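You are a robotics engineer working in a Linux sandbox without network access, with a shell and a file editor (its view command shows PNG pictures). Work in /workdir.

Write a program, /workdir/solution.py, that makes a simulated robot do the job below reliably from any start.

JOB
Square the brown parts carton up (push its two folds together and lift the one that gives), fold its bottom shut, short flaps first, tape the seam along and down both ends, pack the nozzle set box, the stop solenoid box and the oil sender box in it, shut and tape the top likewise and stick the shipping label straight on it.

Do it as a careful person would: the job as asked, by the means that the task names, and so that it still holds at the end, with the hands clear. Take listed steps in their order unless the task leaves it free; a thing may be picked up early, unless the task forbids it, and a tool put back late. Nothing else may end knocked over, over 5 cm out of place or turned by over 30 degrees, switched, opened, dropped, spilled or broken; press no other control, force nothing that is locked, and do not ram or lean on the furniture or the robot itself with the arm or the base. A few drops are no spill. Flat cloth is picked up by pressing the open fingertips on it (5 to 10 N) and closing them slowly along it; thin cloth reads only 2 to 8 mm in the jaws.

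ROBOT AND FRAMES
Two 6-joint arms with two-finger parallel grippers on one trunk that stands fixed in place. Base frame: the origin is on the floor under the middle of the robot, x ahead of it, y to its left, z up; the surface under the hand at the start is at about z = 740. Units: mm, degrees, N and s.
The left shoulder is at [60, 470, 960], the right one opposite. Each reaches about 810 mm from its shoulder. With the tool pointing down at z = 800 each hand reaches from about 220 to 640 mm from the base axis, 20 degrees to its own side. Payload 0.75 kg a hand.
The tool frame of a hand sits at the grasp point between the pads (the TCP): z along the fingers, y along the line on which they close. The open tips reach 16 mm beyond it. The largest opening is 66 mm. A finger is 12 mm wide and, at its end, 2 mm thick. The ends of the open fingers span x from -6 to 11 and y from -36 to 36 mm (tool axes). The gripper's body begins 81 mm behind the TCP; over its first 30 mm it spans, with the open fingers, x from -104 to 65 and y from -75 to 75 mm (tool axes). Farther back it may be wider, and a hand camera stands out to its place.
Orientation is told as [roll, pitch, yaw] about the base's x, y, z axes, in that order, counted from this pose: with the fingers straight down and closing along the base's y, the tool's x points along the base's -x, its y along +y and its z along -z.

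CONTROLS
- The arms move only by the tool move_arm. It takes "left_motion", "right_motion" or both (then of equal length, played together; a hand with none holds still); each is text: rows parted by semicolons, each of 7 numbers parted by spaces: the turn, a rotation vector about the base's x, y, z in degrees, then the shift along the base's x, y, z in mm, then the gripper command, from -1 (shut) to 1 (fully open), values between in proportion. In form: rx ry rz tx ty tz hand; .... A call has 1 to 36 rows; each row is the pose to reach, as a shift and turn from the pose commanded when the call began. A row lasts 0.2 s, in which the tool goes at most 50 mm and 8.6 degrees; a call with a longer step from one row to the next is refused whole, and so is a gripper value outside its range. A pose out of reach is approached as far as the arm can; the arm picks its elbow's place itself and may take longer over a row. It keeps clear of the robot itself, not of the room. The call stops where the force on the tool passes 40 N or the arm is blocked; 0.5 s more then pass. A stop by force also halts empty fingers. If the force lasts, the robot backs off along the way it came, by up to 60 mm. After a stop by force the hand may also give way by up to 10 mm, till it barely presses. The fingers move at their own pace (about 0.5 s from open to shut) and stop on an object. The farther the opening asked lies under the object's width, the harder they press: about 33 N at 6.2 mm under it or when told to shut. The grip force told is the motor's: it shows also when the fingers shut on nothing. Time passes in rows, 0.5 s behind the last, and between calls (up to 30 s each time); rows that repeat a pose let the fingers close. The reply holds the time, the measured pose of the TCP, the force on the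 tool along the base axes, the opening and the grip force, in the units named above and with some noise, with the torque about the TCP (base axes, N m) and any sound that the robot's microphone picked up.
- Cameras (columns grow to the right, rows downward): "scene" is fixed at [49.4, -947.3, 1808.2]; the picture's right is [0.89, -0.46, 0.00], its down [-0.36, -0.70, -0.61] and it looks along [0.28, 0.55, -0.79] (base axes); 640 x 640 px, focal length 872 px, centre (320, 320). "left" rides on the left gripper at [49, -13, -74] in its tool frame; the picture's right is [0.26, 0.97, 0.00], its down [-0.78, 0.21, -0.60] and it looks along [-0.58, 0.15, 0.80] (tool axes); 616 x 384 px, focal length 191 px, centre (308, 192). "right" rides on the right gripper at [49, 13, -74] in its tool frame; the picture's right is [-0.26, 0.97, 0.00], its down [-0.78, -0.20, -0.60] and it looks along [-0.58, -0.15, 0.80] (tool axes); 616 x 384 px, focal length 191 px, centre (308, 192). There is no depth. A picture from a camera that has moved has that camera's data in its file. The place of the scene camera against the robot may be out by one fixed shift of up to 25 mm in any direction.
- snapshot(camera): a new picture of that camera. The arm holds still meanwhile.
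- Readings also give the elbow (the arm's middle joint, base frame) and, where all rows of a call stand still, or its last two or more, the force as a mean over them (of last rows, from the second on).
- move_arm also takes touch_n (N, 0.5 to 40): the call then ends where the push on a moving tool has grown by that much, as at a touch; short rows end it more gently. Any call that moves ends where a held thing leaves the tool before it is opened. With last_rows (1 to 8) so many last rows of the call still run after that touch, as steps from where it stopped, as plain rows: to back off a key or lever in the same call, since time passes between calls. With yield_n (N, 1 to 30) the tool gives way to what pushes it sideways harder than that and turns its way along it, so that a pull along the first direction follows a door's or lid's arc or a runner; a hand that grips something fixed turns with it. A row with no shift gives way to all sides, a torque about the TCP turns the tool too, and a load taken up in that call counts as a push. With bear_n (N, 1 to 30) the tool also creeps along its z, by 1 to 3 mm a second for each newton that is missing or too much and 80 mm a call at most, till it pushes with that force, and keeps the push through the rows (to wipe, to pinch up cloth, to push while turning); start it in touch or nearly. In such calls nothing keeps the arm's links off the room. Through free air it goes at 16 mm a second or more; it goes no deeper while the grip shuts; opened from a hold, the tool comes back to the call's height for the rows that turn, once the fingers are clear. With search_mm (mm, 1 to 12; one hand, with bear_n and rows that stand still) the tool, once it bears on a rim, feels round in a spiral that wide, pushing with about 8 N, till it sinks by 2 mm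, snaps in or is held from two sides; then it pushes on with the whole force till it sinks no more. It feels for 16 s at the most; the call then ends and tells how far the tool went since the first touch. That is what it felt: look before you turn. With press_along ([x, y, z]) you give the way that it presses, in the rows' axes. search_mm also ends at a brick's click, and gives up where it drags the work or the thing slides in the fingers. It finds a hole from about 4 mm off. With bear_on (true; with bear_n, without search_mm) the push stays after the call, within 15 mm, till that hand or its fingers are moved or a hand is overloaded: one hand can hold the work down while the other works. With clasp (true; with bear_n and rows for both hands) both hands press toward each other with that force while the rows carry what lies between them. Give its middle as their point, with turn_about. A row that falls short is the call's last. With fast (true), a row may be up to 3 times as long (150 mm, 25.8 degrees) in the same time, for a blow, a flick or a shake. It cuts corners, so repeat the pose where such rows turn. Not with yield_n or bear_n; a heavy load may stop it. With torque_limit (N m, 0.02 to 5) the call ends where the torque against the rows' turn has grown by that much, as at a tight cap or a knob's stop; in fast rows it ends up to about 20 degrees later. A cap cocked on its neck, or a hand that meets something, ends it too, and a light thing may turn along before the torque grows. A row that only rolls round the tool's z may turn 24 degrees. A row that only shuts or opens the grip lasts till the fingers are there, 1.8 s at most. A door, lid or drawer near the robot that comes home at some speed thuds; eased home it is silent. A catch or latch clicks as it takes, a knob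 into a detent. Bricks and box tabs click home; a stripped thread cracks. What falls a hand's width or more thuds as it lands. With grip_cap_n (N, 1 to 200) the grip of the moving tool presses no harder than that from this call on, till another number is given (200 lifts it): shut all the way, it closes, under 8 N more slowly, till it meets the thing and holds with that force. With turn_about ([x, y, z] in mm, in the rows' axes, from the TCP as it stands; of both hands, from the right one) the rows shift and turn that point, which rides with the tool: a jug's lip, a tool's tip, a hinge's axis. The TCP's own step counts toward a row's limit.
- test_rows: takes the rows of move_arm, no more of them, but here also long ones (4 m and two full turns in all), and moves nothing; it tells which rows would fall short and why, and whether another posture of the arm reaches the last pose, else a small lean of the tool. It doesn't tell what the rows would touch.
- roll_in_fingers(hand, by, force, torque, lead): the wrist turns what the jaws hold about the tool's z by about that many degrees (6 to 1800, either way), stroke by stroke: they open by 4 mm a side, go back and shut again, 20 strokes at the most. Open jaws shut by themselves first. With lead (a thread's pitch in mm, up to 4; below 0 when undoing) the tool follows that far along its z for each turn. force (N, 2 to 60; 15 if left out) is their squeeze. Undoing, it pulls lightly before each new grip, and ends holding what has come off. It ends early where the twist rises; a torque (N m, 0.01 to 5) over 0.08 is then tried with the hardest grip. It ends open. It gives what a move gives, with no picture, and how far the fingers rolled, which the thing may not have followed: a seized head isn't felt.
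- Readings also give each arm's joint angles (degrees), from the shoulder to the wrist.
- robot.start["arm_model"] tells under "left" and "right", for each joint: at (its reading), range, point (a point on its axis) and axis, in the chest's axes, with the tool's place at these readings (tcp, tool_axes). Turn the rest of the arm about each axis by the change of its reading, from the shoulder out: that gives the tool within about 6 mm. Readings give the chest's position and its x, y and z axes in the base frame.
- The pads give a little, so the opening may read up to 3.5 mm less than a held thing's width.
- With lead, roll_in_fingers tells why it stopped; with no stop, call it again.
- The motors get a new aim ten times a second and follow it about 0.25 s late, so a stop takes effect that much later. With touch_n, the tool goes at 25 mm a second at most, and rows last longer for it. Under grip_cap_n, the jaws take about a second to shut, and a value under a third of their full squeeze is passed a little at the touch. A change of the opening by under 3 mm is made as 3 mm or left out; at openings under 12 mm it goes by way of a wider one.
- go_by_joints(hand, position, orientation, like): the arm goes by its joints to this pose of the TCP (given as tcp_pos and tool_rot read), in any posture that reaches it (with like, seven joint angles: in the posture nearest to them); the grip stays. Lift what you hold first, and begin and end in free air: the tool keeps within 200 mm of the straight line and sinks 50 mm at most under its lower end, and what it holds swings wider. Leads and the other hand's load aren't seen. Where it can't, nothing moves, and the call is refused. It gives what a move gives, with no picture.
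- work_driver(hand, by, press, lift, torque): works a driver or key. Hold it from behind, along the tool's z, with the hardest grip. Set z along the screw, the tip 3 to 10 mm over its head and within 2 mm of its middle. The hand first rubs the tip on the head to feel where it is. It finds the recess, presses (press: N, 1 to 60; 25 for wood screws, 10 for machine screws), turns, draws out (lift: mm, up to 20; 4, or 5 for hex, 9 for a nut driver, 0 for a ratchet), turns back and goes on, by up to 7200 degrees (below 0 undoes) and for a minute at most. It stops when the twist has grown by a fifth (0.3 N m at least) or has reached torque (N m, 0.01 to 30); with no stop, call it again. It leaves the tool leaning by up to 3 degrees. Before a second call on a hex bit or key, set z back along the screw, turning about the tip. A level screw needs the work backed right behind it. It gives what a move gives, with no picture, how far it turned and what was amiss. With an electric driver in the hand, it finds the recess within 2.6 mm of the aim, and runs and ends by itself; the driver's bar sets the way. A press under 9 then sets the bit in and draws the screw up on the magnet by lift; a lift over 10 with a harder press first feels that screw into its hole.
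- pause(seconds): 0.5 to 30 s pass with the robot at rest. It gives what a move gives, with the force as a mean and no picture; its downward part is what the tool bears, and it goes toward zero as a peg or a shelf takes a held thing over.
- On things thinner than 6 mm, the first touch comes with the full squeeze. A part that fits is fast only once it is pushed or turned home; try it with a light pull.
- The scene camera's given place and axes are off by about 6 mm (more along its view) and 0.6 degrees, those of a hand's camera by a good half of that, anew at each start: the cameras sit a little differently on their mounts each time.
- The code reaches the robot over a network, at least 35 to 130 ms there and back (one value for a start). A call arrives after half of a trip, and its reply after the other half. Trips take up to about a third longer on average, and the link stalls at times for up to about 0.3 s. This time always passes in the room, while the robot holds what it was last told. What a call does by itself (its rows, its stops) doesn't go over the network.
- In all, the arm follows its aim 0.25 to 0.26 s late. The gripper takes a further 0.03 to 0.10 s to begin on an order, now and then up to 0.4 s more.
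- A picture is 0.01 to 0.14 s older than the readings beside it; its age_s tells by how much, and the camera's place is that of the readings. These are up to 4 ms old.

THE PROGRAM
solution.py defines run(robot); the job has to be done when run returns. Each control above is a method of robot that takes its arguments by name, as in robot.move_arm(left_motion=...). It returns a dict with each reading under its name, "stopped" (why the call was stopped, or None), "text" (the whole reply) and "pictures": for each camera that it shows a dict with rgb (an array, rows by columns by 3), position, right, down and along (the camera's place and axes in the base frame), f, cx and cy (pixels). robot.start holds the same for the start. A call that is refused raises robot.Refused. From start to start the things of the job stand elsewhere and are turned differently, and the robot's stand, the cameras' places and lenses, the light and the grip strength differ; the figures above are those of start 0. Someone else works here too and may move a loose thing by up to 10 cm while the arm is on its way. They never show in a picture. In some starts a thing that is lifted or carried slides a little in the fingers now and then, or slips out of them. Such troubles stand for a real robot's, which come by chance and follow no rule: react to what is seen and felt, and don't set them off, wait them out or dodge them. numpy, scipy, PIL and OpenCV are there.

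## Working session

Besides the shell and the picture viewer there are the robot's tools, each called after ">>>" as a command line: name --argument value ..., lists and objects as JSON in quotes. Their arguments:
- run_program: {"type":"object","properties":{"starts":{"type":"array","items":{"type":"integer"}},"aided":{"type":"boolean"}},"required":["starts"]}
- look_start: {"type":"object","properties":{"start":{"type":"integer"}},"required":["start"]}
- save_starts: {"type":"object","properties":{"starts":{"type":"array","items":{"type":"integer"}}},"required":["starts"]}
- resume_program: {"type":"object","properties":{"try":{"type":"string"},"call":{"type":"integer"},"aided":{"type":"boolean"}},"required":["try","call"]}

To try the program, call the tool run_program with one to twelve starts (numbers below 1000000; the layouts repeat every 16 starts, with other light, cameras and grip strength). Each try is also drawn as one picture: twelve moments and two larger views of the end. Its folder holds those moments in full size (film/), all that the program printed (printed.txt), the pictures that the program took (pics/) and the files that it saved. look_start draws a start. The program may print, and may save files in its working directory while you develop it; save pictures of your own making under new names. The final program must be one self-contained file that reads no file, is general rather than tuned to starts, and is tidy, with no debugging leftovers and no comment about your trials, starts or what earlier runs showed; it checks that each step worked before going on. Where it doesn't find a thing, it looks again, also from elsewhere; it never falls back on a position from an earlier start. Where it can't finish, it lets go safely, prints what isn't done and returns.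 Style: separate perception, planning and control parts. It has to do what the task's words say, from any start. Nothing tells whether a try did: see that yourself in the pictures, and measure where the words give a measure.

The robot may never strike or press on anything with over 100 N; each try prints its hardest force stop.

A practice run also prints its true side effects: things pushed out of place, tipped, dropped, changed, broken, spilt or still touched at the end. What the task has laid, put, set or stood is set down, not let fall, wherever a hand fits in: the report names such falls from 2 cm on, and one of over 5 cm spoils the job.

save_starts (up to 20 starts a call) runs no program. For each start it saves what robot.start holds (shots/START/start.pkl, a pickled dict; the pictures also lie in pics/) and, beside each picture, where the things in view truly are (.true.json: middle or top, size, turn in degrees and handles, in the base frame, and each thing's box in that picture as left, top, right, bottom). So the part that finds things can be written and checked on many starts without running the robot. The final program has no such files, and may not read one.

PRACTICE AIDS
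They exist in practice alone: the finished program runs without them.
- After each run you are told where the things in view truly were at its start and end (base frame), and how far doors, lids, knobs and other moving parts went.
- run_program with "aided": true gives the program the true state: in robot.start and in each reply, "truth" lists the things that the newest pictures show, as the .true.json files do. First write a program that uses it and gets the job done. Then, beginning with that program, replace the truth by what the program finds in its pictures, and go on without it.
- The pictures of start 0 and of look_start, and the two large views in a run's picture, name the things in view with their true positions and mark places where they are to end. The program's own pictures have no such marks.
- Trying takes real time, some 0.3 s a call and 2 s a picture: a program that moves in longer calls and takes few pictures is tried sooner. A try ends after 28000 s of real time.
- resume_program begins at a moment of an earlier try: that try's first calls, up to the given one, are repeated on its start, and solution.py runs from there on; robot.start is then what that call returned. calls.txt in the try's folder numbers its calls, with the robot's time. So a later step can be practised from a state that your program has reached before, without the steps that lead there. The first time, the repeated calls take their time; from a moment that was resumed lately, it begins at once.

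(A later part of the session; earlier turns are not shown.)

```bash
cd /workdir; wc -l src/*.py dev/*.py; cat src/geo.py src/things.py
```

```text
   173 src/ctl.py
    98 src/dev.py
   143 src/geo.py
   267 src/job.py
   309 src/plan.py
   474 src/see.py
   144 src/things.py
    93 dev/ctl0.py
     5 dev/e1.py
    21 dev/e2.py
     6 dev/e3.py
    46 dev/e4.py
     6 dev/e5.py
     5 dev/e6.py
    39 dev/e7.py
    31 dev/fake.py
    14 dev/gun0.py
    93 dev/kin.py
    26 dev/layouts.py
    30 dev/lib0.py
    15 dev/mont.py
    21 dev/rect.py
    53 dev/sq0.py
    12 dev/stubs.py
    33 dev/vis.py
  2157 total
import collections
import functools
import itertools
import math
import re

import cv2
import numpy as np
from scipy.optimize import least_squares
from scipy.spatial.transform import Rotation

# ======================================================================================
# Geometry
# ======================================================================================

X, Y, Z = np.eye(3)
TOOL_DOWN = np.diag([-1.0, 1.0, -1.0])


def vec(*values):
    return np.array(values, float)


def norm(v):
    return float(np.linalg.norm(v))


def unit(v):
    return np.asarray(v, float) / norm(v)


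def sin(degrees):
    return math.sin(math.radians(degrees))


def cos(degrees):
    return math.cos(math.radians(degrees))


def heading(v):
    return math.degrees(math.atan2(v[1], v[0]))


def wrap(angle, period=360.0):
    return (angle + period / 2) % period - period / 2


def from_rotvec(w):
    return cv2.Rodrigues(np.radians(w))[0]


def rotvec(R):
    return Rotation.from_matrix(R).as_rotvec(degrees=True)


def turn(axis, degrees):
    return from_rotvec(unit(axis) * degrees)


def from_rpy(rpy):
    return Rotation.from_euler("xyz", rpy, degrees=True).as_matrix() @ TOOL_DOWN


def tool_axes(fingers, closing):
    """The tool's orientation with its z along `fingers` and its y as near as can be to `closing`."""
    z = unit(fingers)
    y = unit(closing - np.dot(closing, z) * z)
    return np.column_stack([np.cross(y, z), y, z])


class Frame:
    """A level frame: an origin and a heading."""

    def __init__(self, origin, yaw):
        self.origin, self.yaw = np.array(origin, float), yaw
        self.R = turn(Z, yaw)
        self.x, self.y = self.R[:, 0], self.R[:, 1]

    def at(self, x, y, z=0.0):
        return self.origin + self.R @ vec(x, y, z)

    def place(self, points):
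        return self.origin + points @ self.R.T

    def local(self, points):
        return (points - self.origin) @ self.R


# ======================================================================================
# Arm model (poses are those of the point between the fingertips)
# ======================================================================================

HANDS = ("left", "right")
SHOULDER = {"left": vec(60, 470, 960), "right": vec(60, -470, 960)}
MIRROR = {"left": -1, "right": 1}
UPPER_ARM, FOREARM, ELBOW_BEND = 305.9, 300.0, 11.31
TIP = 16.0
WRIST_TO_TIP = 199.8 + TIP
JOINT_RANGE = np.array([[-175, 175], [-104, 70], [2, 178], [-175, 175], [-105, 126], [-175, 175]], float)
FULL_OPENING = 66.0


def reach_left(hand, p, R):
    """How much farther the wrist could go from the shoulder."""
    return UPPER_ARM + FOREARM - norm(p - WRIST_TO_TIP * R[:, 2] - SHOULDER[hand])


def inverse_kinematics(hand, p, R, flipped=False):
    def corner(a, b, opposite):
        return math.acos(max(-1.0, min(1.0, (a * a + b * b - opposite * opposite) / (2 * a * b))))

    w = p - WRIST_TO_TIP * R[:, 2] - SHOULDER[hand]
    q1 = math.atan2(w[1], w[0])
    bend = math.radians(ELBOW_BEND)
    q2 = math.atan2(math.hypot(w[0], w[1]), w[2]) - corner(UPPER_ARM, norm(w), FOREARM) - bend
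    q3 = math.pi - corner(UPPER_ARM, FOREARM, norm(w)) + bend
    M = (turn(Z, math.degrees(q1)) @ turn(Y, math.degrees(q2 + q3))).T @ R
    s, m = -1 if flipped else 1, MIRROR[hand]
    q4 = math.atan2(s * M[1, 2], s * M[0, 2])
    q5 = s * math.acos(max(-1.0, min(1.0, M[2, 2])))
    q6 = math.atan2(s * M[2, 1], -s * M[2, 0])
    return np.degrees([m * q1, q2, q3, m * q4, q5, m * q6])


def nearest_joints(hand, p, R, near):
    options = [near + wrap(inverse_kinematics(hand, p, R, flipped) - near) for flipped in (False, True)]
    return min(options, key=lambda q: np.abs(q - near).sum())


def forward_kinematics(hand, q):
    m = MIRROR[hand]
    R = turn(Z, m * q[0]) @ turn(Y, q[1])
    elbow = SHOULDER[hand] + R @ vec(sin(ELBOW_BEND), 0, cos(ELBOW_BEND)) * UPPER_ARM
    R = R @ turn(Y, q[2])
    wrist = elbow + R[:, 2] * FOREARM
    R = R @ turn(Z, m * q[3]) @ turn(Y, q[4]) @ turn(Z, m * q[5])
    return wrist + R[:, 2] * WRIST_TO_TIP, R


def joint_give(q):
    """Per joint: how far it sags off its command, and how far friction lets it trail (degrees)."""
    lever = abs(UPPER_ARM * sin(q[1] + ELBOW_BEND) + FOREARM * sin(q[1] + q[2])) / 400
    return vec(0, 1.15 * lever, 0.4, 0, -0.13, 0), vec(0.22, 0.35 + 0.7 * lever, 0.55, 0.25, 0.3, 0.27)


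# ======================================================================================
# Shapes. A solid is convex and given by its corners; a model maps parameters to (colour, solid) pairs.
# ======================================================================================

TABLE = 740.0
HALF_LENGTH, HALF_WIDTH, HALF_HEIGHT, HALF_CARD, FLAP = 102.0, 71.75, 50.5, 1.75, 71.5
UPRIGHT_TOP = TABLE + 2 * (HALF_HEIGHT + HALF_CARD)
UPTURNED_TOP = UPRIGHT_TOP + FLAP - HALF_CARD
CARTON, GUN, LABEL = "carton", "tape gun", "label"
BOXES = {"nozzle set box": ("yellow", 105, 40, 32), "oil sender box": ("orange", 60, 40, 40),
         "stop solenoid box": ("green", 85, 50, 45)}
GUN_LEVEL, GUN_ROLLER, GUN_ROLL = 769.0, vec(141.5, -52, 0), vec(37, 7, 0)
LABEL_LEVEL, LABEL_HALF_LENGTH, LABEL_HALF_WIDTH = 815.0, 50.0, 31.0


def block(xs, ys, zs):
    return np.array([(x, y, z) for x in xs for y in ys for z in zs], float)


def rod(a, b, radius, sides=8):
    axis = unit(b - a)
    across = unit(np.cross(axis, X if abs(axis[0]) < 0.8 else Y))
    angles = np.linspace(0, 2 * np.pi, sides, endpoint=False)[:, None]
    ring = radius * (np.cos(angles) * across + np.sin(angles) * np.cross(axis, across))
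    return np.vstack([a + ring, b + ring])


def placed(solid, origin, R):
    return origin + solid @ R.T


def on_table(parts, x, y, yaw, z=0.0):
    R = turn(Z, yaw)
    return [(colour, placed(solid, vec(x, y, z), R)) for colour, solid in parts]


def filled(solids):
    """Points spread through convex solids."""
    clouds = []
    for solid in solids:
        a, b = np.triu_indices(len(solid), 1)
        clouds += [solid] + [solid[a] + share * (solid[b] - solid[a]) for share in (0.25, 0.5, 0.75)]
    points = np.vstack(clouds)
    return points[np.unique(np.round(points / 8), axis=0, return_index=True)[1]]


def finger_wedges(opening):
    """The pointed ends of the fingers, in the tool's axes from the point between the fingertips."""
    wedge = np.vstack([block((-2.3, 8.4), (0, 2), (-0.4,)), block((-11.4, 26.7), (0, 19.3), (-70,))]) + Y * opening / 2
    return [wedge, wedge * (1, -1, 1)]


def finger_solids(opening):
    finger = np.vstack([block((-5, 11), (-1, 4), (1,)), block((-14, 23), (-1, 28), (-48,)),
                        block((-18, 26), (-1, 42), (-80,))]) + Y * opening / 2
    return [finger, finger * (1, -1, 1)]


HAND_BODY = [block((-35, 25), (-75, 75), (-135, -97)), block((0, 70), (-28, 28), (-150, -92)),
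             block((-122, -30), (-25, 25), (-170, -118)), rod(vec(0, 0, -130), vec(0, 0, -230), 42)]


def arm_solids(hand, p, R, opening):
    q = inverse_kinematics(hand, p, R)
    swivel = turn(Z, MIRROR[hand] * q[0]) @ turn(Y, q[1])
    elbow = SHOULDER[hand] + swivel @ vec(sin(ELBOW_BEND), 0, cos(ELBOW_BEND)) * UPPER_ARM
    links = [rod(SHOULDER[hand] - 130 * Z, SHOULDER[hand] + 30 * Z, 75), rod(SHOULDER[hand], elbow, 50),
             rod(elbow - 45 * swivel[:, 1], elbow + 45 * swivel[:, 1], 65), rod(elbow, p - WRIST_TO_TIP * R[:, 2], 45)]
    return links + [placed(solid, p, R) for solid in HAND_BODY + finger_solids(opening)]


def box_model(name):
    colour, length, width, height = BOXES[name]
    parts = [(colour, block((-length / 2, length / 2), (-width / 2, width / 2), (0, height)))]
    return lambda v: on_table(parts, *v, TABLE)


GUN_PARTS = [("blue", block((-153, -23), (-30, -5), (-15, 15))),
             ("card", rod(GUN_ROLL - 24 * Z, GUN_ROLL + 24 * Z, 54.5, 20)),
             ("card", np.array([(x, y, z) for x, y in ((85, 31), (84, 30), (130, -57)) for z in (-24, 24)], float))]


def gun_model(v):
    return on_table(GUN_PARTS, *v, GUN_LEVEL)


LABEL_SHEET = block((-LABEL_HALF_LENGTH, LABEL_HALF_LENGTH), (-LABEL_HALF_WIDTH, LABEL_HALF_WIDTH), (0,))
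FEEDER = block((-27, 93), (-59, 59), (TABLE - LABEL_LEVEL, 0))


def label_model(level):
    """From the label's middle; x points away from its free end."""
    return lambda v: on_table([("white", LABEL_SHEET)], *v, level)


FLAT_SOLIDS = [block((-99, 241), (-50, 50), (1, 9)), block((-97, 39), (-118.5, 118.5), (5, 9)),
               block((43, 239), (-122, 122), (8, 11)), block((-97, 99), (-122, 122), (0, 3.5))]


def flat_carton(v):
    """From the middle of the wall that lies underneath; x runs from the fold that stays to the one that lifts."""
    return on_table([("card", solid) for solid in FLAT_SOLIDS], *v, TABLE)


def carton_solids(upper, lower, corner=90.0):
    """Walls and flaps about the carton's middle, z along the tube. Flaps go by their side: +x, -x, +y, -y."""
    slant = vec(cos(corner), sin(corner), 0)
    sides = [(X * HALF_LENGTH, slant, HALF_WIDTH, HALF_HEIGHT - 3.5), (slant * HALF_WIDTH, -X, HALF_LENGTH, HALF_HEIGHT)]
    solids = []
    for i, (middle, along, half, crease) in enumerate(sides):
        for j, sign in enumerate((1, -1)):
            outward = sign * np.cross(along, Z)
            wall = block((-half, half), (-HALF_CARD, HALF_CARD), (-crease, crease))
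            solids.append(placed(wall, sign * middle, np.column_stack([along, outward, Z])))
            for up, angle in ((Z, upper[2 * i + j]), (-Z, lower[2 * i + j])):
                flap = block((3 - half, half - 3), (-HALF_CARD, HALF_CARD), (0, FLAP))
                axes = [along, outward * cos(angle) + up * sin(angle), up * cos(angle) - outward * sin(angle)]
                solids.append(placed(flap, sign * middle + up * crease, np.column_stack(axes)))
    return solids


OPEN, SHUT = (0, 0, 0, 0), (90, 90, 90, 90)


def lying_carton(v):
    """Placed like the flat carton, and opened to the angle v[3]."""
    middle = vec(HALF_WIDTH * cos(v[3]), 0, HALF_CARD + HALF_WIDTH * sin(v[3]))
    solids = [placed(solid, middle, turn(X, 90)) for solid in carton_solids(OPEN, OPEN, v[3])]
    return on_table([("card", solid) for solid in solids], *v[:3], TABLE)


def standing_carton(top):
    """Parameters: the place, the heading of the long side and the angles of the four upper flaps."""
    lower = SHUT if top == UPRIGHT_TOP else OPEN
    return lambda v: on_table([("card", solid) for solid in carton_solids(v[3:7], lower)], *v[:3],
                              top - HALF_HEIGHT - HALF_CARD)


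def tipped_carton(v):
    """On an end wall, with the shut bottom towards its x."""
    solids = [solid @ turn(Y, -90).T for solid in carton_solids(OPEN, SHUT)]
    return on_table([("card", solid) for solid in solids], *v, TABLE + HALF_LENGTH + HALF_CARD)
```

```bash
cd /workdir; cat src/plan.py src/ctl.py
```

```text
# ======================================================================================
# Planning: reach and room
# ======================================================================================

HAND_POINTS = filled(HAND_BODY)
FINGER_POINTS = filled(finger_wedges(0)[:1])


def facing(bearing, pitch=0.0):
    """The tool pointing down, pitched forward along a bearing."""
    return turn(Z, bearing) @ turn(Y, -pitch) @ TOOL_DOWN


def within_reach(hand, p, R, spare=25.0):
    short = spare - reach_left(hand, p, R)
    return p + max(short, 0) * unit(SHOULDER[hand] + WRIST_TO_TIP * R[:, 2] - p)


def lifted(pose, by):
    return (pose[0] + by * Z, *pose[1:])


def raised(hand, pose, level):
    """The pose brought up to a level, and in towards the shoulder if it would be out of reach there."""
    p, R = vec(*pose[0][:2], max(level, pose[0][2])), pose[1]
    wrist = p - WRIST_TO_TIP * R[:, 2] - SHOULDER[hand]
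    spare = math.sqrt((UPPER_ARM + FOREARM - 15) ** 2 - wrist[2] ** 2) - norm(wrist[:2])
    return (p + min(spare, 0) * unit(wrist * (1, 1, 0)), *pose[1:])


def strain(hand, pose):
    """Zero for a pose that the arm takes with ease; grows towards and beyond its limits."""
    q = inverse_kinematics(hand, *pose[:2])
    beyond = np.maximum(JOINT_RANGE[:, 0] + 12 - q, q - JOINT_RANGE[:, 1] + 12).clip(0).sum()
    return max(0.0, 25 - reach_left(hand, *pose[:2])) + 2 * beyond + max(0.0, 15 - q[4])


def hand_points(pose):
    finger = FINGER_POINTS + Y * pose[2] / 2
    return placed(np.vstack([HAND_POINTS, finger, finger * (1, -1, 1)]), *pose[:2])


class Obstacle(Frame):
    """An upright block that stands on the table, widened all round by a radius."""

    def __init__(self, pose, xs, ys, top, radius=0.0):
        super().__init__((*pose[:2], 0), pose[2])
        self.low, self.high, self.top, self.radius = vec(xs[0], ys[0]), vec(xs[1], ys[1]), top, radius

    def distance(self, points):
        local = self.local(points)
        aside = np.maximum(self.low - local[:, :2], local[:, :2] - self.high)
        aside = np.hypot(*aside.clip(0).T) + aside.max(axis=1).clip(None, 0) - self.radius
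        above = local[:, 2] - self.top
        return float((np.hypot(aside.clip(0), above.clip(0)) + np.maximum(aside, above).clip(None, 0)).min())


ROBOT_STAND = Obstacle((0, 0, 0), (-300, 180), (-900, 900), 820)
BACK_OF_BENCH = Obstacle((0, 0, 0), (690, 1500), (-900, 900), 1100)


def obstacles_of(name, pose):
    if name in BOXES:
        _, length, width, height = BOXES[name]
        return [Obstacle(pose, (-length / 2, length / 2), (-width / 2, width / 2), TABLE + height)]
    if name == GUN:
        return [Obstacle(pose, (-153, -15), (-32, -3), 786), Obstacle(pose, (37, 37), (7, 7), 797, 55),
                Obstacle(pose, (70, 142), (-52, -30), 797, 14)]
    if name == LABEL:
        return [Obstacle(pose, (-27, 93), (-59, 59), 820), Obstacle(pose, (-51, 0), (-32, 32), 820)]
    return [Obstacle(pose, (-99, 241), (-122, 122), TABLE + 12)]


def room_of(poses, *names):
    return [ROBOT_STAND, BACK_OF_BENCH] + [part for name in names for part in obstacles_of(name, poses[name])]


def crowding(points, room, margin=15.0):
    return sum(max(0.0, margin - obstacle.distance(points)) for obstacle in room)


def cheapest(options, *costs):
    """The option with the least sum of costs, and that sum. Later costs are reckoned only where they may matter."""
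    best = None, np.inf
    for total, option in sorted(((costs[0](option), option) for option in options), key=lambda pair: pair[0]):
        for cost in costs[1:]:
            total += cost(option) if total < best[1] else 0
        if total < best[1]:
            best = option, total
    return best


def product(*ranges):
    return list(itertools.product(*ranges))


def on_bench(pose, z=TABLE):
    return Frame((*pose[:2], z), pose[2])


# ======================================================================================
# Planning: looking
# ======================================================================================

def viewpoint(hand, target, bearing, pitch, distance):
    """A pose from which the hand's camera sees the target clear of the fingers."""
    R = facing(bearing, pitch)
    p = vec(*target) - R @ (vec(49, 0, -90) + distance * vec(-sin(13), 0, cos(13)))
    return within_reach(hand, p, R), R, FULL_OPENING


# For each hand: the target's x and y, the bearing, the pitch and the distance.
SURVEY = [((330, 200, 0, 0, 440), (330, -330, 0, 0, 440)),
          ((540, 150, 0, 18, 470), (520, -380, 0, 15, 450)),
          ((400, 100, 45, 10, 400), (420, -380, -50, 10, 400)),
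          ((430, 20, -45, 15, 420), (420, -170, 45, 15, 420)),
          ((400, -30, -90, 20, 420), (400, -220, 90, 20, 400)),
          ((420, -100, -75, 42, 520), (420, -120, 70, 40, 500))]


REST = {"left": (vec(300, 330, 1010), TOOL_DOWN, FULL_OPENING), "right": (vec(300, -400, 1010), TOOL_DOWN, FULL_OPENING)}


def survey_poses(variant=0):
    return [{hand: viewpoint(hand, (x + 25 * variant, y, TABLE), bearing, pitch, distance + 30 * variant)
             for hand, (x, y, bearing, pitch, distance) in zip(HANDS, pair)} for pair in SURVEY]


def side_views(target, variant=0):
    """Both hands look at a target from their own sides."""
    bearing, pitch, distance = ((65, 30, 400), (40, 30, 400), (85, 42, 430))[variant % 3]
    return {hand: viewpoint(hand, target - MIRROR[hand] * 30 * Y, MIRROR[hand] * bearing, pitch, distance)
            for hand in HANDS}


# ======================================================================================
# Planning: squaring the carton
# ======================================================================================

FOLD_LEVEL = 7.8
SHORTS_YAW, LONGS_YAW = -65.0, -12.0


def flat_presser(carton):
    """The open right hand, upright over the fold on which the flat carton turns most easily."""
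    return carton.at(103, 0, 10), facing(carton.yaw + 90), FULL_OPENING


def fold_stop(carton, u, z, tilt=20.0):
    """The shut left fingertips beside the fold that stays down, given by their front and their lowest edge."""
    R = tool_axes(carton.x * sin(tilt) - Z * cos(tilt), carton.y)
    return carton.at(u - 2.3 * cos(tilt), 0, z + 8.4 * sin(tilt)), R, 0


def astride_fold(carton, tilt):
    return tool_axes(-carton.x * sin(tilt) - Z * cos(tilt), Z * sin(tilt) - carton.x * cos(tilt))


def fold_lifter(carton, angle, squeeze, z, tilt=25.0):
    """The open right hand with its lower fingertip on the fold that gives, once that has risen to an angle."""
    R = astride_fold(carton, tilt)
    tip = carton.at(100 + 140 * cos(angle) - squeeze, 0, z + 140 * sin(angle) + 2 * sin(tilt))
    return tip + R[:, 1] * FULL_OPENING / 2, R, FULL_OPENING


def top_presser(carton, angle, press):
    """From there the hand leans over, so that its other fingertip bears on the upper wall instead."""
    R = astride_fold(carton, -9)
    return carton.at(36 + 140 * cos(angle), 0, 7.5 + 140 * sin(angle) - press) - R[:, 1] * FULL_OPENING / 2, R, FULL_OPENING


def tube_grip(carton, depth, rise=0.0, pitch=0.0, opening=FULL_OPENING):
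    """The right hand level along the lying carton, astride its upper wall, `depth` past the flap's edge."""
    return carton.at(15, depth - 122, 145 + rise), turn(carton.x, -pitch) @ tool_axes(carton.y, -Z), opening


def wall_grip(pose, lift, opening=0.0):
    """That same grip once the carton stands on the edges of its top flaps."""
    return on_bench(pose, UPTURNED_TOP).at(-15, -HALF_WIDTH, FLAP - HALF_CARD - 82 + lift), facing(pose[2]), opening


def upturning_way(tube, goal):
    return [tube_grip(tube, 82, 55, 0, 0), tube_grip(tube, 96, 125, 35, 0), tube_grip(tube, 125, 120, 75, 0),
            raised("right", wall_grip(goal, 55), 0), wall_grip(goal, 15)]


def squaring_poses(carton):
    return [("left", fold_stop(carton, -113, 0)), ("left", fold_stop(carton, -95, 0)),
            ("right", fold_lifter(carton, 0, -12, 0)), ("right", fold_lifter(carton, 45, -25, 0)),
            ("right", top_presser(carton, 135, 5)), ("right", flat_presser(carton)),
            ("right", tube_grip(carton, 82)), ("right", tube_grip(carton, -12, 3, 24))]


FLAT_POINTS = filled(FLAT_SOLIDS)
LEANING_POINTS = np.array([(-104 - k, v, k) for k in range(0, 101, 12) for v in range(-122, 123, 15)], float)


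def flat_way(start, end, count):
    """Poses of the flat carton as it is slid and turned about its middle."""
    a, b = (on_bench(pose).at(71, 0) for pose in (start, end))
    middles = [Frame(a + (b - a) * share, start[2] + wrap(end[2] - start[2]) * share)
               for share in np.linspace(0, 1, count + 1)[1:]]
    return [vec(*middle.at(-71, 0)[:2], middle.yaw) for middle in middles]


def squaring_space(start, end):
    return np.vstack([*(on_bench(pose).place(FLAT_POINTS) for pose in flat_way(start, end, 4)),
                      on_bench(end).place(LEANING_POINTS),
                      *(hand_points(pose) for _, pose in squaring_poses(on_bench(end)))])


def squaring_place(poses):
    """Where the flat carton is best squared: the boxes can be moved aside, the gun and the feeder stay."""
    start, fixed = tuple(poses[CARTON]), room_of(poses, GUN, LABEL)
    boxes = room_of(poses, *BOXES)[2:]
    places = [start] + product(range(355, 440, 15), range(-220, 26, 12), range(-114, -49, 8))
    return vec(*cheapest(places, lambda v: 0.1 * abs(v[0] - 400) + 0.3 * abs(v[2] + 90) + 0.02 * abs(v[1] - start[1]),
                         lambda v: 6 * (v != start) + sum(strain(*pose) for pose in squaring_poses(on_bench(v))),
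                         lambda v: crowding(squaring_space(start, v), fixed, 20),
                         lambda v: 5 * sum(box.distance(squaring_space(start, v)) < 12 for box in boxes))[0])


# ======================================================================================
# Planning: moving the boxes
# ======================================================================================

Hold = collections.namedtuple("Hold", "hand flip pitch roll offset")


def box_grip(name, pose, hold, back=0.0, lift=0.0, opening=FULL_OPENING):
    """The hand astride a box, or `back` from there along the fingers."""
    height = BOXES[name][3]
    R = turn(Z, pose[2] + hold.flip) @ turn(X, hold.roll) @ facing(0, hold.pitch)
    along = hold.offset * cos(hold.flip)
    return on_bench(pose).at(along, 0, height - min(20, height / 2) + lift) - back * R[:, 2], R, opening


def box_points(name, pose, lift=0.0):
    return filled([box_model(name)(pose)[0][1]]) + lift * Z


def grip_cost(name, pose, hold, room):
    grip = box_grip(name, pose, hold)
    cost = strain(hold.hand, grip) + strain(hold.hand, box_grip(name, pose, hold, 70)) / 2
    if cost > 60:
        return 2 * cost
    points = hand_points(grip)
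    return cost + 2 * crowding(points, room, 8) + 2 * max(0.0, TABLE + 4 - points[:, 2].min())


def holds_for(name, pose, room, count):
    """The best few ways to take a box, each with its cost."""
    length = BOXES[name][1]
    holds = [Hold(*values) for values in product(HANDS, (0, 180), range(-45, 46, 15), (0, -9, 9, -18, 18),
                                                 (0, -length / 5, length / 5))]
    holds = [hold for hold in holds if reach_left(hold.hand, *box_grip(name, pose, hold)[:2]) > 0]
    rated = [(0.15 * abs(hold.pitch) + 0.7 * abs(hold.roll) + 0.2 * abs(hold.offset)
              + grip_cost(name, pose, hold, room), hold) for hold in holds]
    return [pair for hand in HANDS for flip in (0, 180)
            for pair in sorted(pair for pair in rated if pair[1][:2] == (hand, flip))[:count]]


def plan_carry(name, poses, room, spots, *spot_costs):
    """A hold and a spot for a box: what costs least of taking it, setting it down and having it there."""
    start, holds = poses[name], holds_for(name, poses[name], room, 2)
    spot_cost = functools.lru_cache(None)(lambda spot: sum(cost(spot) for cost in spot_costs)
                                          + 2 * crowding(box_points(name, spot), room, 22))
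    (_, hold), spot = cheapest(product(holds, spots),
                               lambda o: o[0][0] + 0.02 * norm(start[:2] - o[1][:2]) + 0.02 * abs(wrap(start[2] - o[1][2])),
                               lambda o: spot_cost(o[1]),
                               lambda o: grip_cost(name, o[1], o[0][1]._replace(roll=0), room))[0]
    return hold, vec(*spot)


def carrying_way(name, start, end, hold, room):
    """Hand poses from the lift to above the spot, as low as the room allows."""
    first, last = box_grip(name, start, hold._replace(roll=0)), box_grip(name, end, hold._replace(roll=0))
    twist = np.diff([MIRROR[hold.hand] * (q[0] - q[5]) for q in
                     (inverse_kinematics(hold.hand, *pose[:2]) for pose in (first, last))])[0]
    change = vec(*(end - start)[:2], twist + wrap(end[2] - start[2] - twist))
    places = [start + change * share for share in np.linspace(0, 1, 9)]
    for lift in (22, 65, 100, 205):
        way = [box_grip(name, place, hold._replace(roll=0), lift=lift, opening=0) for place in places]
        points = [box_points(name, place, lift) for place in places] + [hand_points(pose) for pose in way]
        if all(obstacle.distance(np.vstack(points)) > 8 for obstacle in room[2:]):
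            break
    return [raised(hold.hand, pose, 0) for pose in way]


def work_space(station):
    """Points over the part of the table that the standing carton and the boxes' way into it take up."""
    return filled([block((240, 490), (station[1] - 215, station[1] + 135), (TABLE, TABLE + 40))])


def parking_spots():
    return product(range(280, 581, 30), range(-120, 301, 30), range(-180, 180, 45))


def parking_cost(name, space):
    def cost(spot):
        box, top = obstacles_of(name, spot)[0], vec(*spot[:2], TABLE + 20)
        return 4 * max(0.0, 15 - box.distance(space)) + 0.3 * max(0.0, 25 - reach_left("left", top, TOOL_DOWN))
    return cost


def work_station(poses):
    return vec(355, np.clip(poses[LABEL][1] - 170, -130, -60))


# ======================================================================================
# Control
# ======================================================================================

ROWS_PER_CALL, ROW_SHIFT, ROW_TURN = 36, 49.0, 8.4


def between(a, b, share):
    """The pose that lies a share of the way from pose a to pose b."""
    return a[0] + (b[0] - a[0]) * share, from_rotvec(rotvec(b[1] @ a[1].T) * share) @ a[1]


def steps_needed(a, b, shift, angle):
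    return max(1, math.ceil(norm(b[0] - a[0]) / shift), math.ceil(norm(rotvec(b[1] @ a[1].T)) / angle))


class Arm:
    """One arm: what it reads, where it is meant to be, and the command that brings it there."""

    def __init__(self, name, reply):
        self.name, self.offsets = name, np.zeros(6)
        self.read(reply)
        self.opening = min(FULL_OPENING, self.width)
        self.lead = vec(0, 0.1, 0.1, 0, 0, 0)
        self.rebase()

    def read(self, reply):
        R = from_rpy(reply[self.name + "_tool_rot"])
        self.told = vec(*reply[self.name + "_tcp_pos"]) + TIP * R[:, 2], R
        self.force = vec(*reply[self.name + "_ft_force"])
        self.width = reply[self.name + "_gripper_width"]
        angles = reply[self.name + "_joint angles"]
        self.joints = nearest_joints(self.name, *self.told, vec(*angles[:2], *angles[3:])) + self.offsets
        self.p, self.R = forward_kinematics(self.name, self.joints)

    def correct(self, offsets):
        """From now on, poses are true ones: the joints stand by `offsets` off their readings."""
        self.joints, self.offsets = self.joints + offsets - self.offsets, offsets
        self.p, self.R = forward_kinematics(self.name, self.joints)
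        self.rebase()

    def command_for(self, q, lead):
        sag, trail = joint_give(q)
        return forward_kinematics(self.name, q - self.offsets - sag + trail * lead)

    def rebase(self):
        """In free air: takes the pose as read for the goal, and infers the command from it."""
        self.goal, self.goal_joints = (self.p, self.R), self.joints
        self.command = self.command_for(self.joints, self.lead)

    def halted(self):
        """After a stop the robot commands the pose at which it stands."""
        sag, trail = joint_give(self.joints)
        self.lead = np.clip(sag / trail, -1, 1)
        self.goal, self.goal_joints = (self.p, self.R), self.joints
        self.command = self.told

    def aim(self, pose):
        """The command for the next goal: each joint is led by as much as friction holds it back."""
        q = nearest_joints(self.name, *pose, self.goal_joints)
        self.lead = np.clip(self.lead + (q - self.goal_joints) / 0.12, -1, 1)
        self.goal, self.goal_joints = pose, q
        return self.command_for(q, self.lead)

    def lag(self):
        return self.goal[0] - self.p


class Rig:
    """Both arms and the cameras. A waypoint is (position, orientation, opening); None keeps a part."""

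    def __init__(self, robot):
        self.robot, self.reply = robot, robot.start
        self.arms = {name: Arm(name, robot.start) for name in HANDS}
        self.left, self.right = self.arms["left"], self.arms["right"]

    def take(self, reply):
        self.reply = reply
        for arm in self.arms.values():
            arm.read(reply)

    def shoot(self, *cameras):
        arms = {name: (arm.joints - arm.offsets, arm.width) for name, arm in self.arms.items()}
        return [Shot(camera, self.robot.snapshot(camera=camera)["pictures"][camera], arms) for camera in cameras]

    def move(self, left=None, right=None, step=40.0, swing=7.0, dwell=0, free=False, **options):
        """Straight moves through waypoints, `step` mm and `swing` degrees a row. False if stopped."""
        routes = {name: route if isinstance(route, list) else [route]
                  for name, route in (("left", left), ("right", right)) if route is not None}
        last = {name: (*self.arms[name].goal, self.arms[name].opening) for name in routes}
        paths = {name: [] for name in routes}
        for i in range(max(map(len, routes.values()))):
            ends = {}
            for name, route in routes.items():
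                given = (*route[min(i, len(route) - 1)], None, None)
                ends[name] = tuple(old if new is None else new for new, old in zip(given, last[name]))
            n = max(steps_needed(last[name], ends[name], step, swing) for name in routes)
            for name, end in ends.items():
                paths[name] += [(*between(last[name], end, k / n), end[2]) for k in range(1, n + 1)]
            last = ends
        return self.follow({name: path + path[-1:] * dwell for name, path in paths.items()}, free, **options)

    def travel(self, left=None, right=None):
        """A move through free air in which every joint turns evenly."""
        ends = {name: end for name, end in (("left", left), ("right", right)) if end is not None}
        lines, n = {}, 1
        for name, end in ends.items():
            first = self.arms[name].goal_joints
            lines[name] = first, inverse_kinematics(name, end[0], end[1]) - first
            poses = [forward_kinematics(name, first + lines[name][1] * k / 12) for k in range(13)]
            n = max(n, *(steps_needed(a, b, 44 / 12, 7.6 / 12) for a, b in zip(poses, poses[1:])))
        return self.follow({name: [(*forward_kinematics(name, first + change * k / n), ends[name][2])
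                                   for k in range(1, n + 1)] for name, (first, change) in lines.items()}, True)

    def settle(self, tolerance=1.5, **poses):
        """In free air: corrects until the hands read the given poses."""
        for _ in range(4):
            if all(norm(self.arms[name].p - pose[0]) < tolerance for name, pose in poses.items()):
                return
            self.move(free=True, **poses)

    def press(self, hand, pose, way, lag, most=25.0):
        """Moves through a pose and on along a way till the hand trails by `lag`. Gives how far on that was."""
        depth = lag
        while self.move(step=4, dwell=1, **{hand: (pose[0] + depth * way, *pose[1:])}) and depth < most:
            missing = lag - self.arms[hand].lag() @ way
            if missing < 1.5:
                break
            depth += min(missing, lag)
        return depth

    def follow(self, paths, free, **options):
        """Plays rows of poses. Only a stop for something that left the fingers is passed over."""
        while any(paths.values()):
            rows, owners = {name: [] for name in paths}, []
            last = {name: self.arms[name].command for name in paths}
            for i in range(len(next(iter(paths.values())))):
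                aims = {name: self.arms[name].aim(path[i][:2]) for name, path in paths.items()}
                n = max(steps_needed(last[name], aims[name], ROW_SHIFT, ROW_TURN) for name in paths)
                for name, aim in aims.items():
                    rows[name] += [(*between(last[name], aim, k / n), paths[name][i][2]) for k in range(1, n + 1)]
                last, owners = aims, owners + [i] * n
            played = len(owners)
            for first in range(0, len(owners), ROWS_PER_CALL):
                if not self.send({name: part[first:first + ROWS_PER_CALL] for name, part in rows.items()}, options):
                    slip = re.search(r"row (\d+).*left the tool", self.reply["stopped"] or "")
                    if not slip:
                        return False
                    played = min(played, first + int(slip[1]))
                    break
            paths = {name: path[owners[played - 1] + 1:] for name, path in paths.items()}
        if free:
            for name in paths:
                self.arms[name].rebase()
        return True

    def send(self, rows, options):
        motions = {}
        for name, part in rows.items():
            p0, R0 = self.arms[name].command
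            motions[name + "_motion"] = ";".join(
                " ".join("%.3f" % v for v in (*rotvec(R @ R0.T), *(p - p0 - TIP * (R - R0)[:, 2]),
                                              2 * opening / FULL_OPENING - 1)) for p, R, opening in part)
        self.take(self.robot.move_arm(**motions, **options))
        done = not self.reply["stopped"] and "out of reach" not in self.reply["text"]
        for name, part in rows.items():
            arm = self.arms[name]
            arm.command, arm.opening = part[-1][:2], part[-1][2]
            if not done:
                arm.halted()
        return done
```

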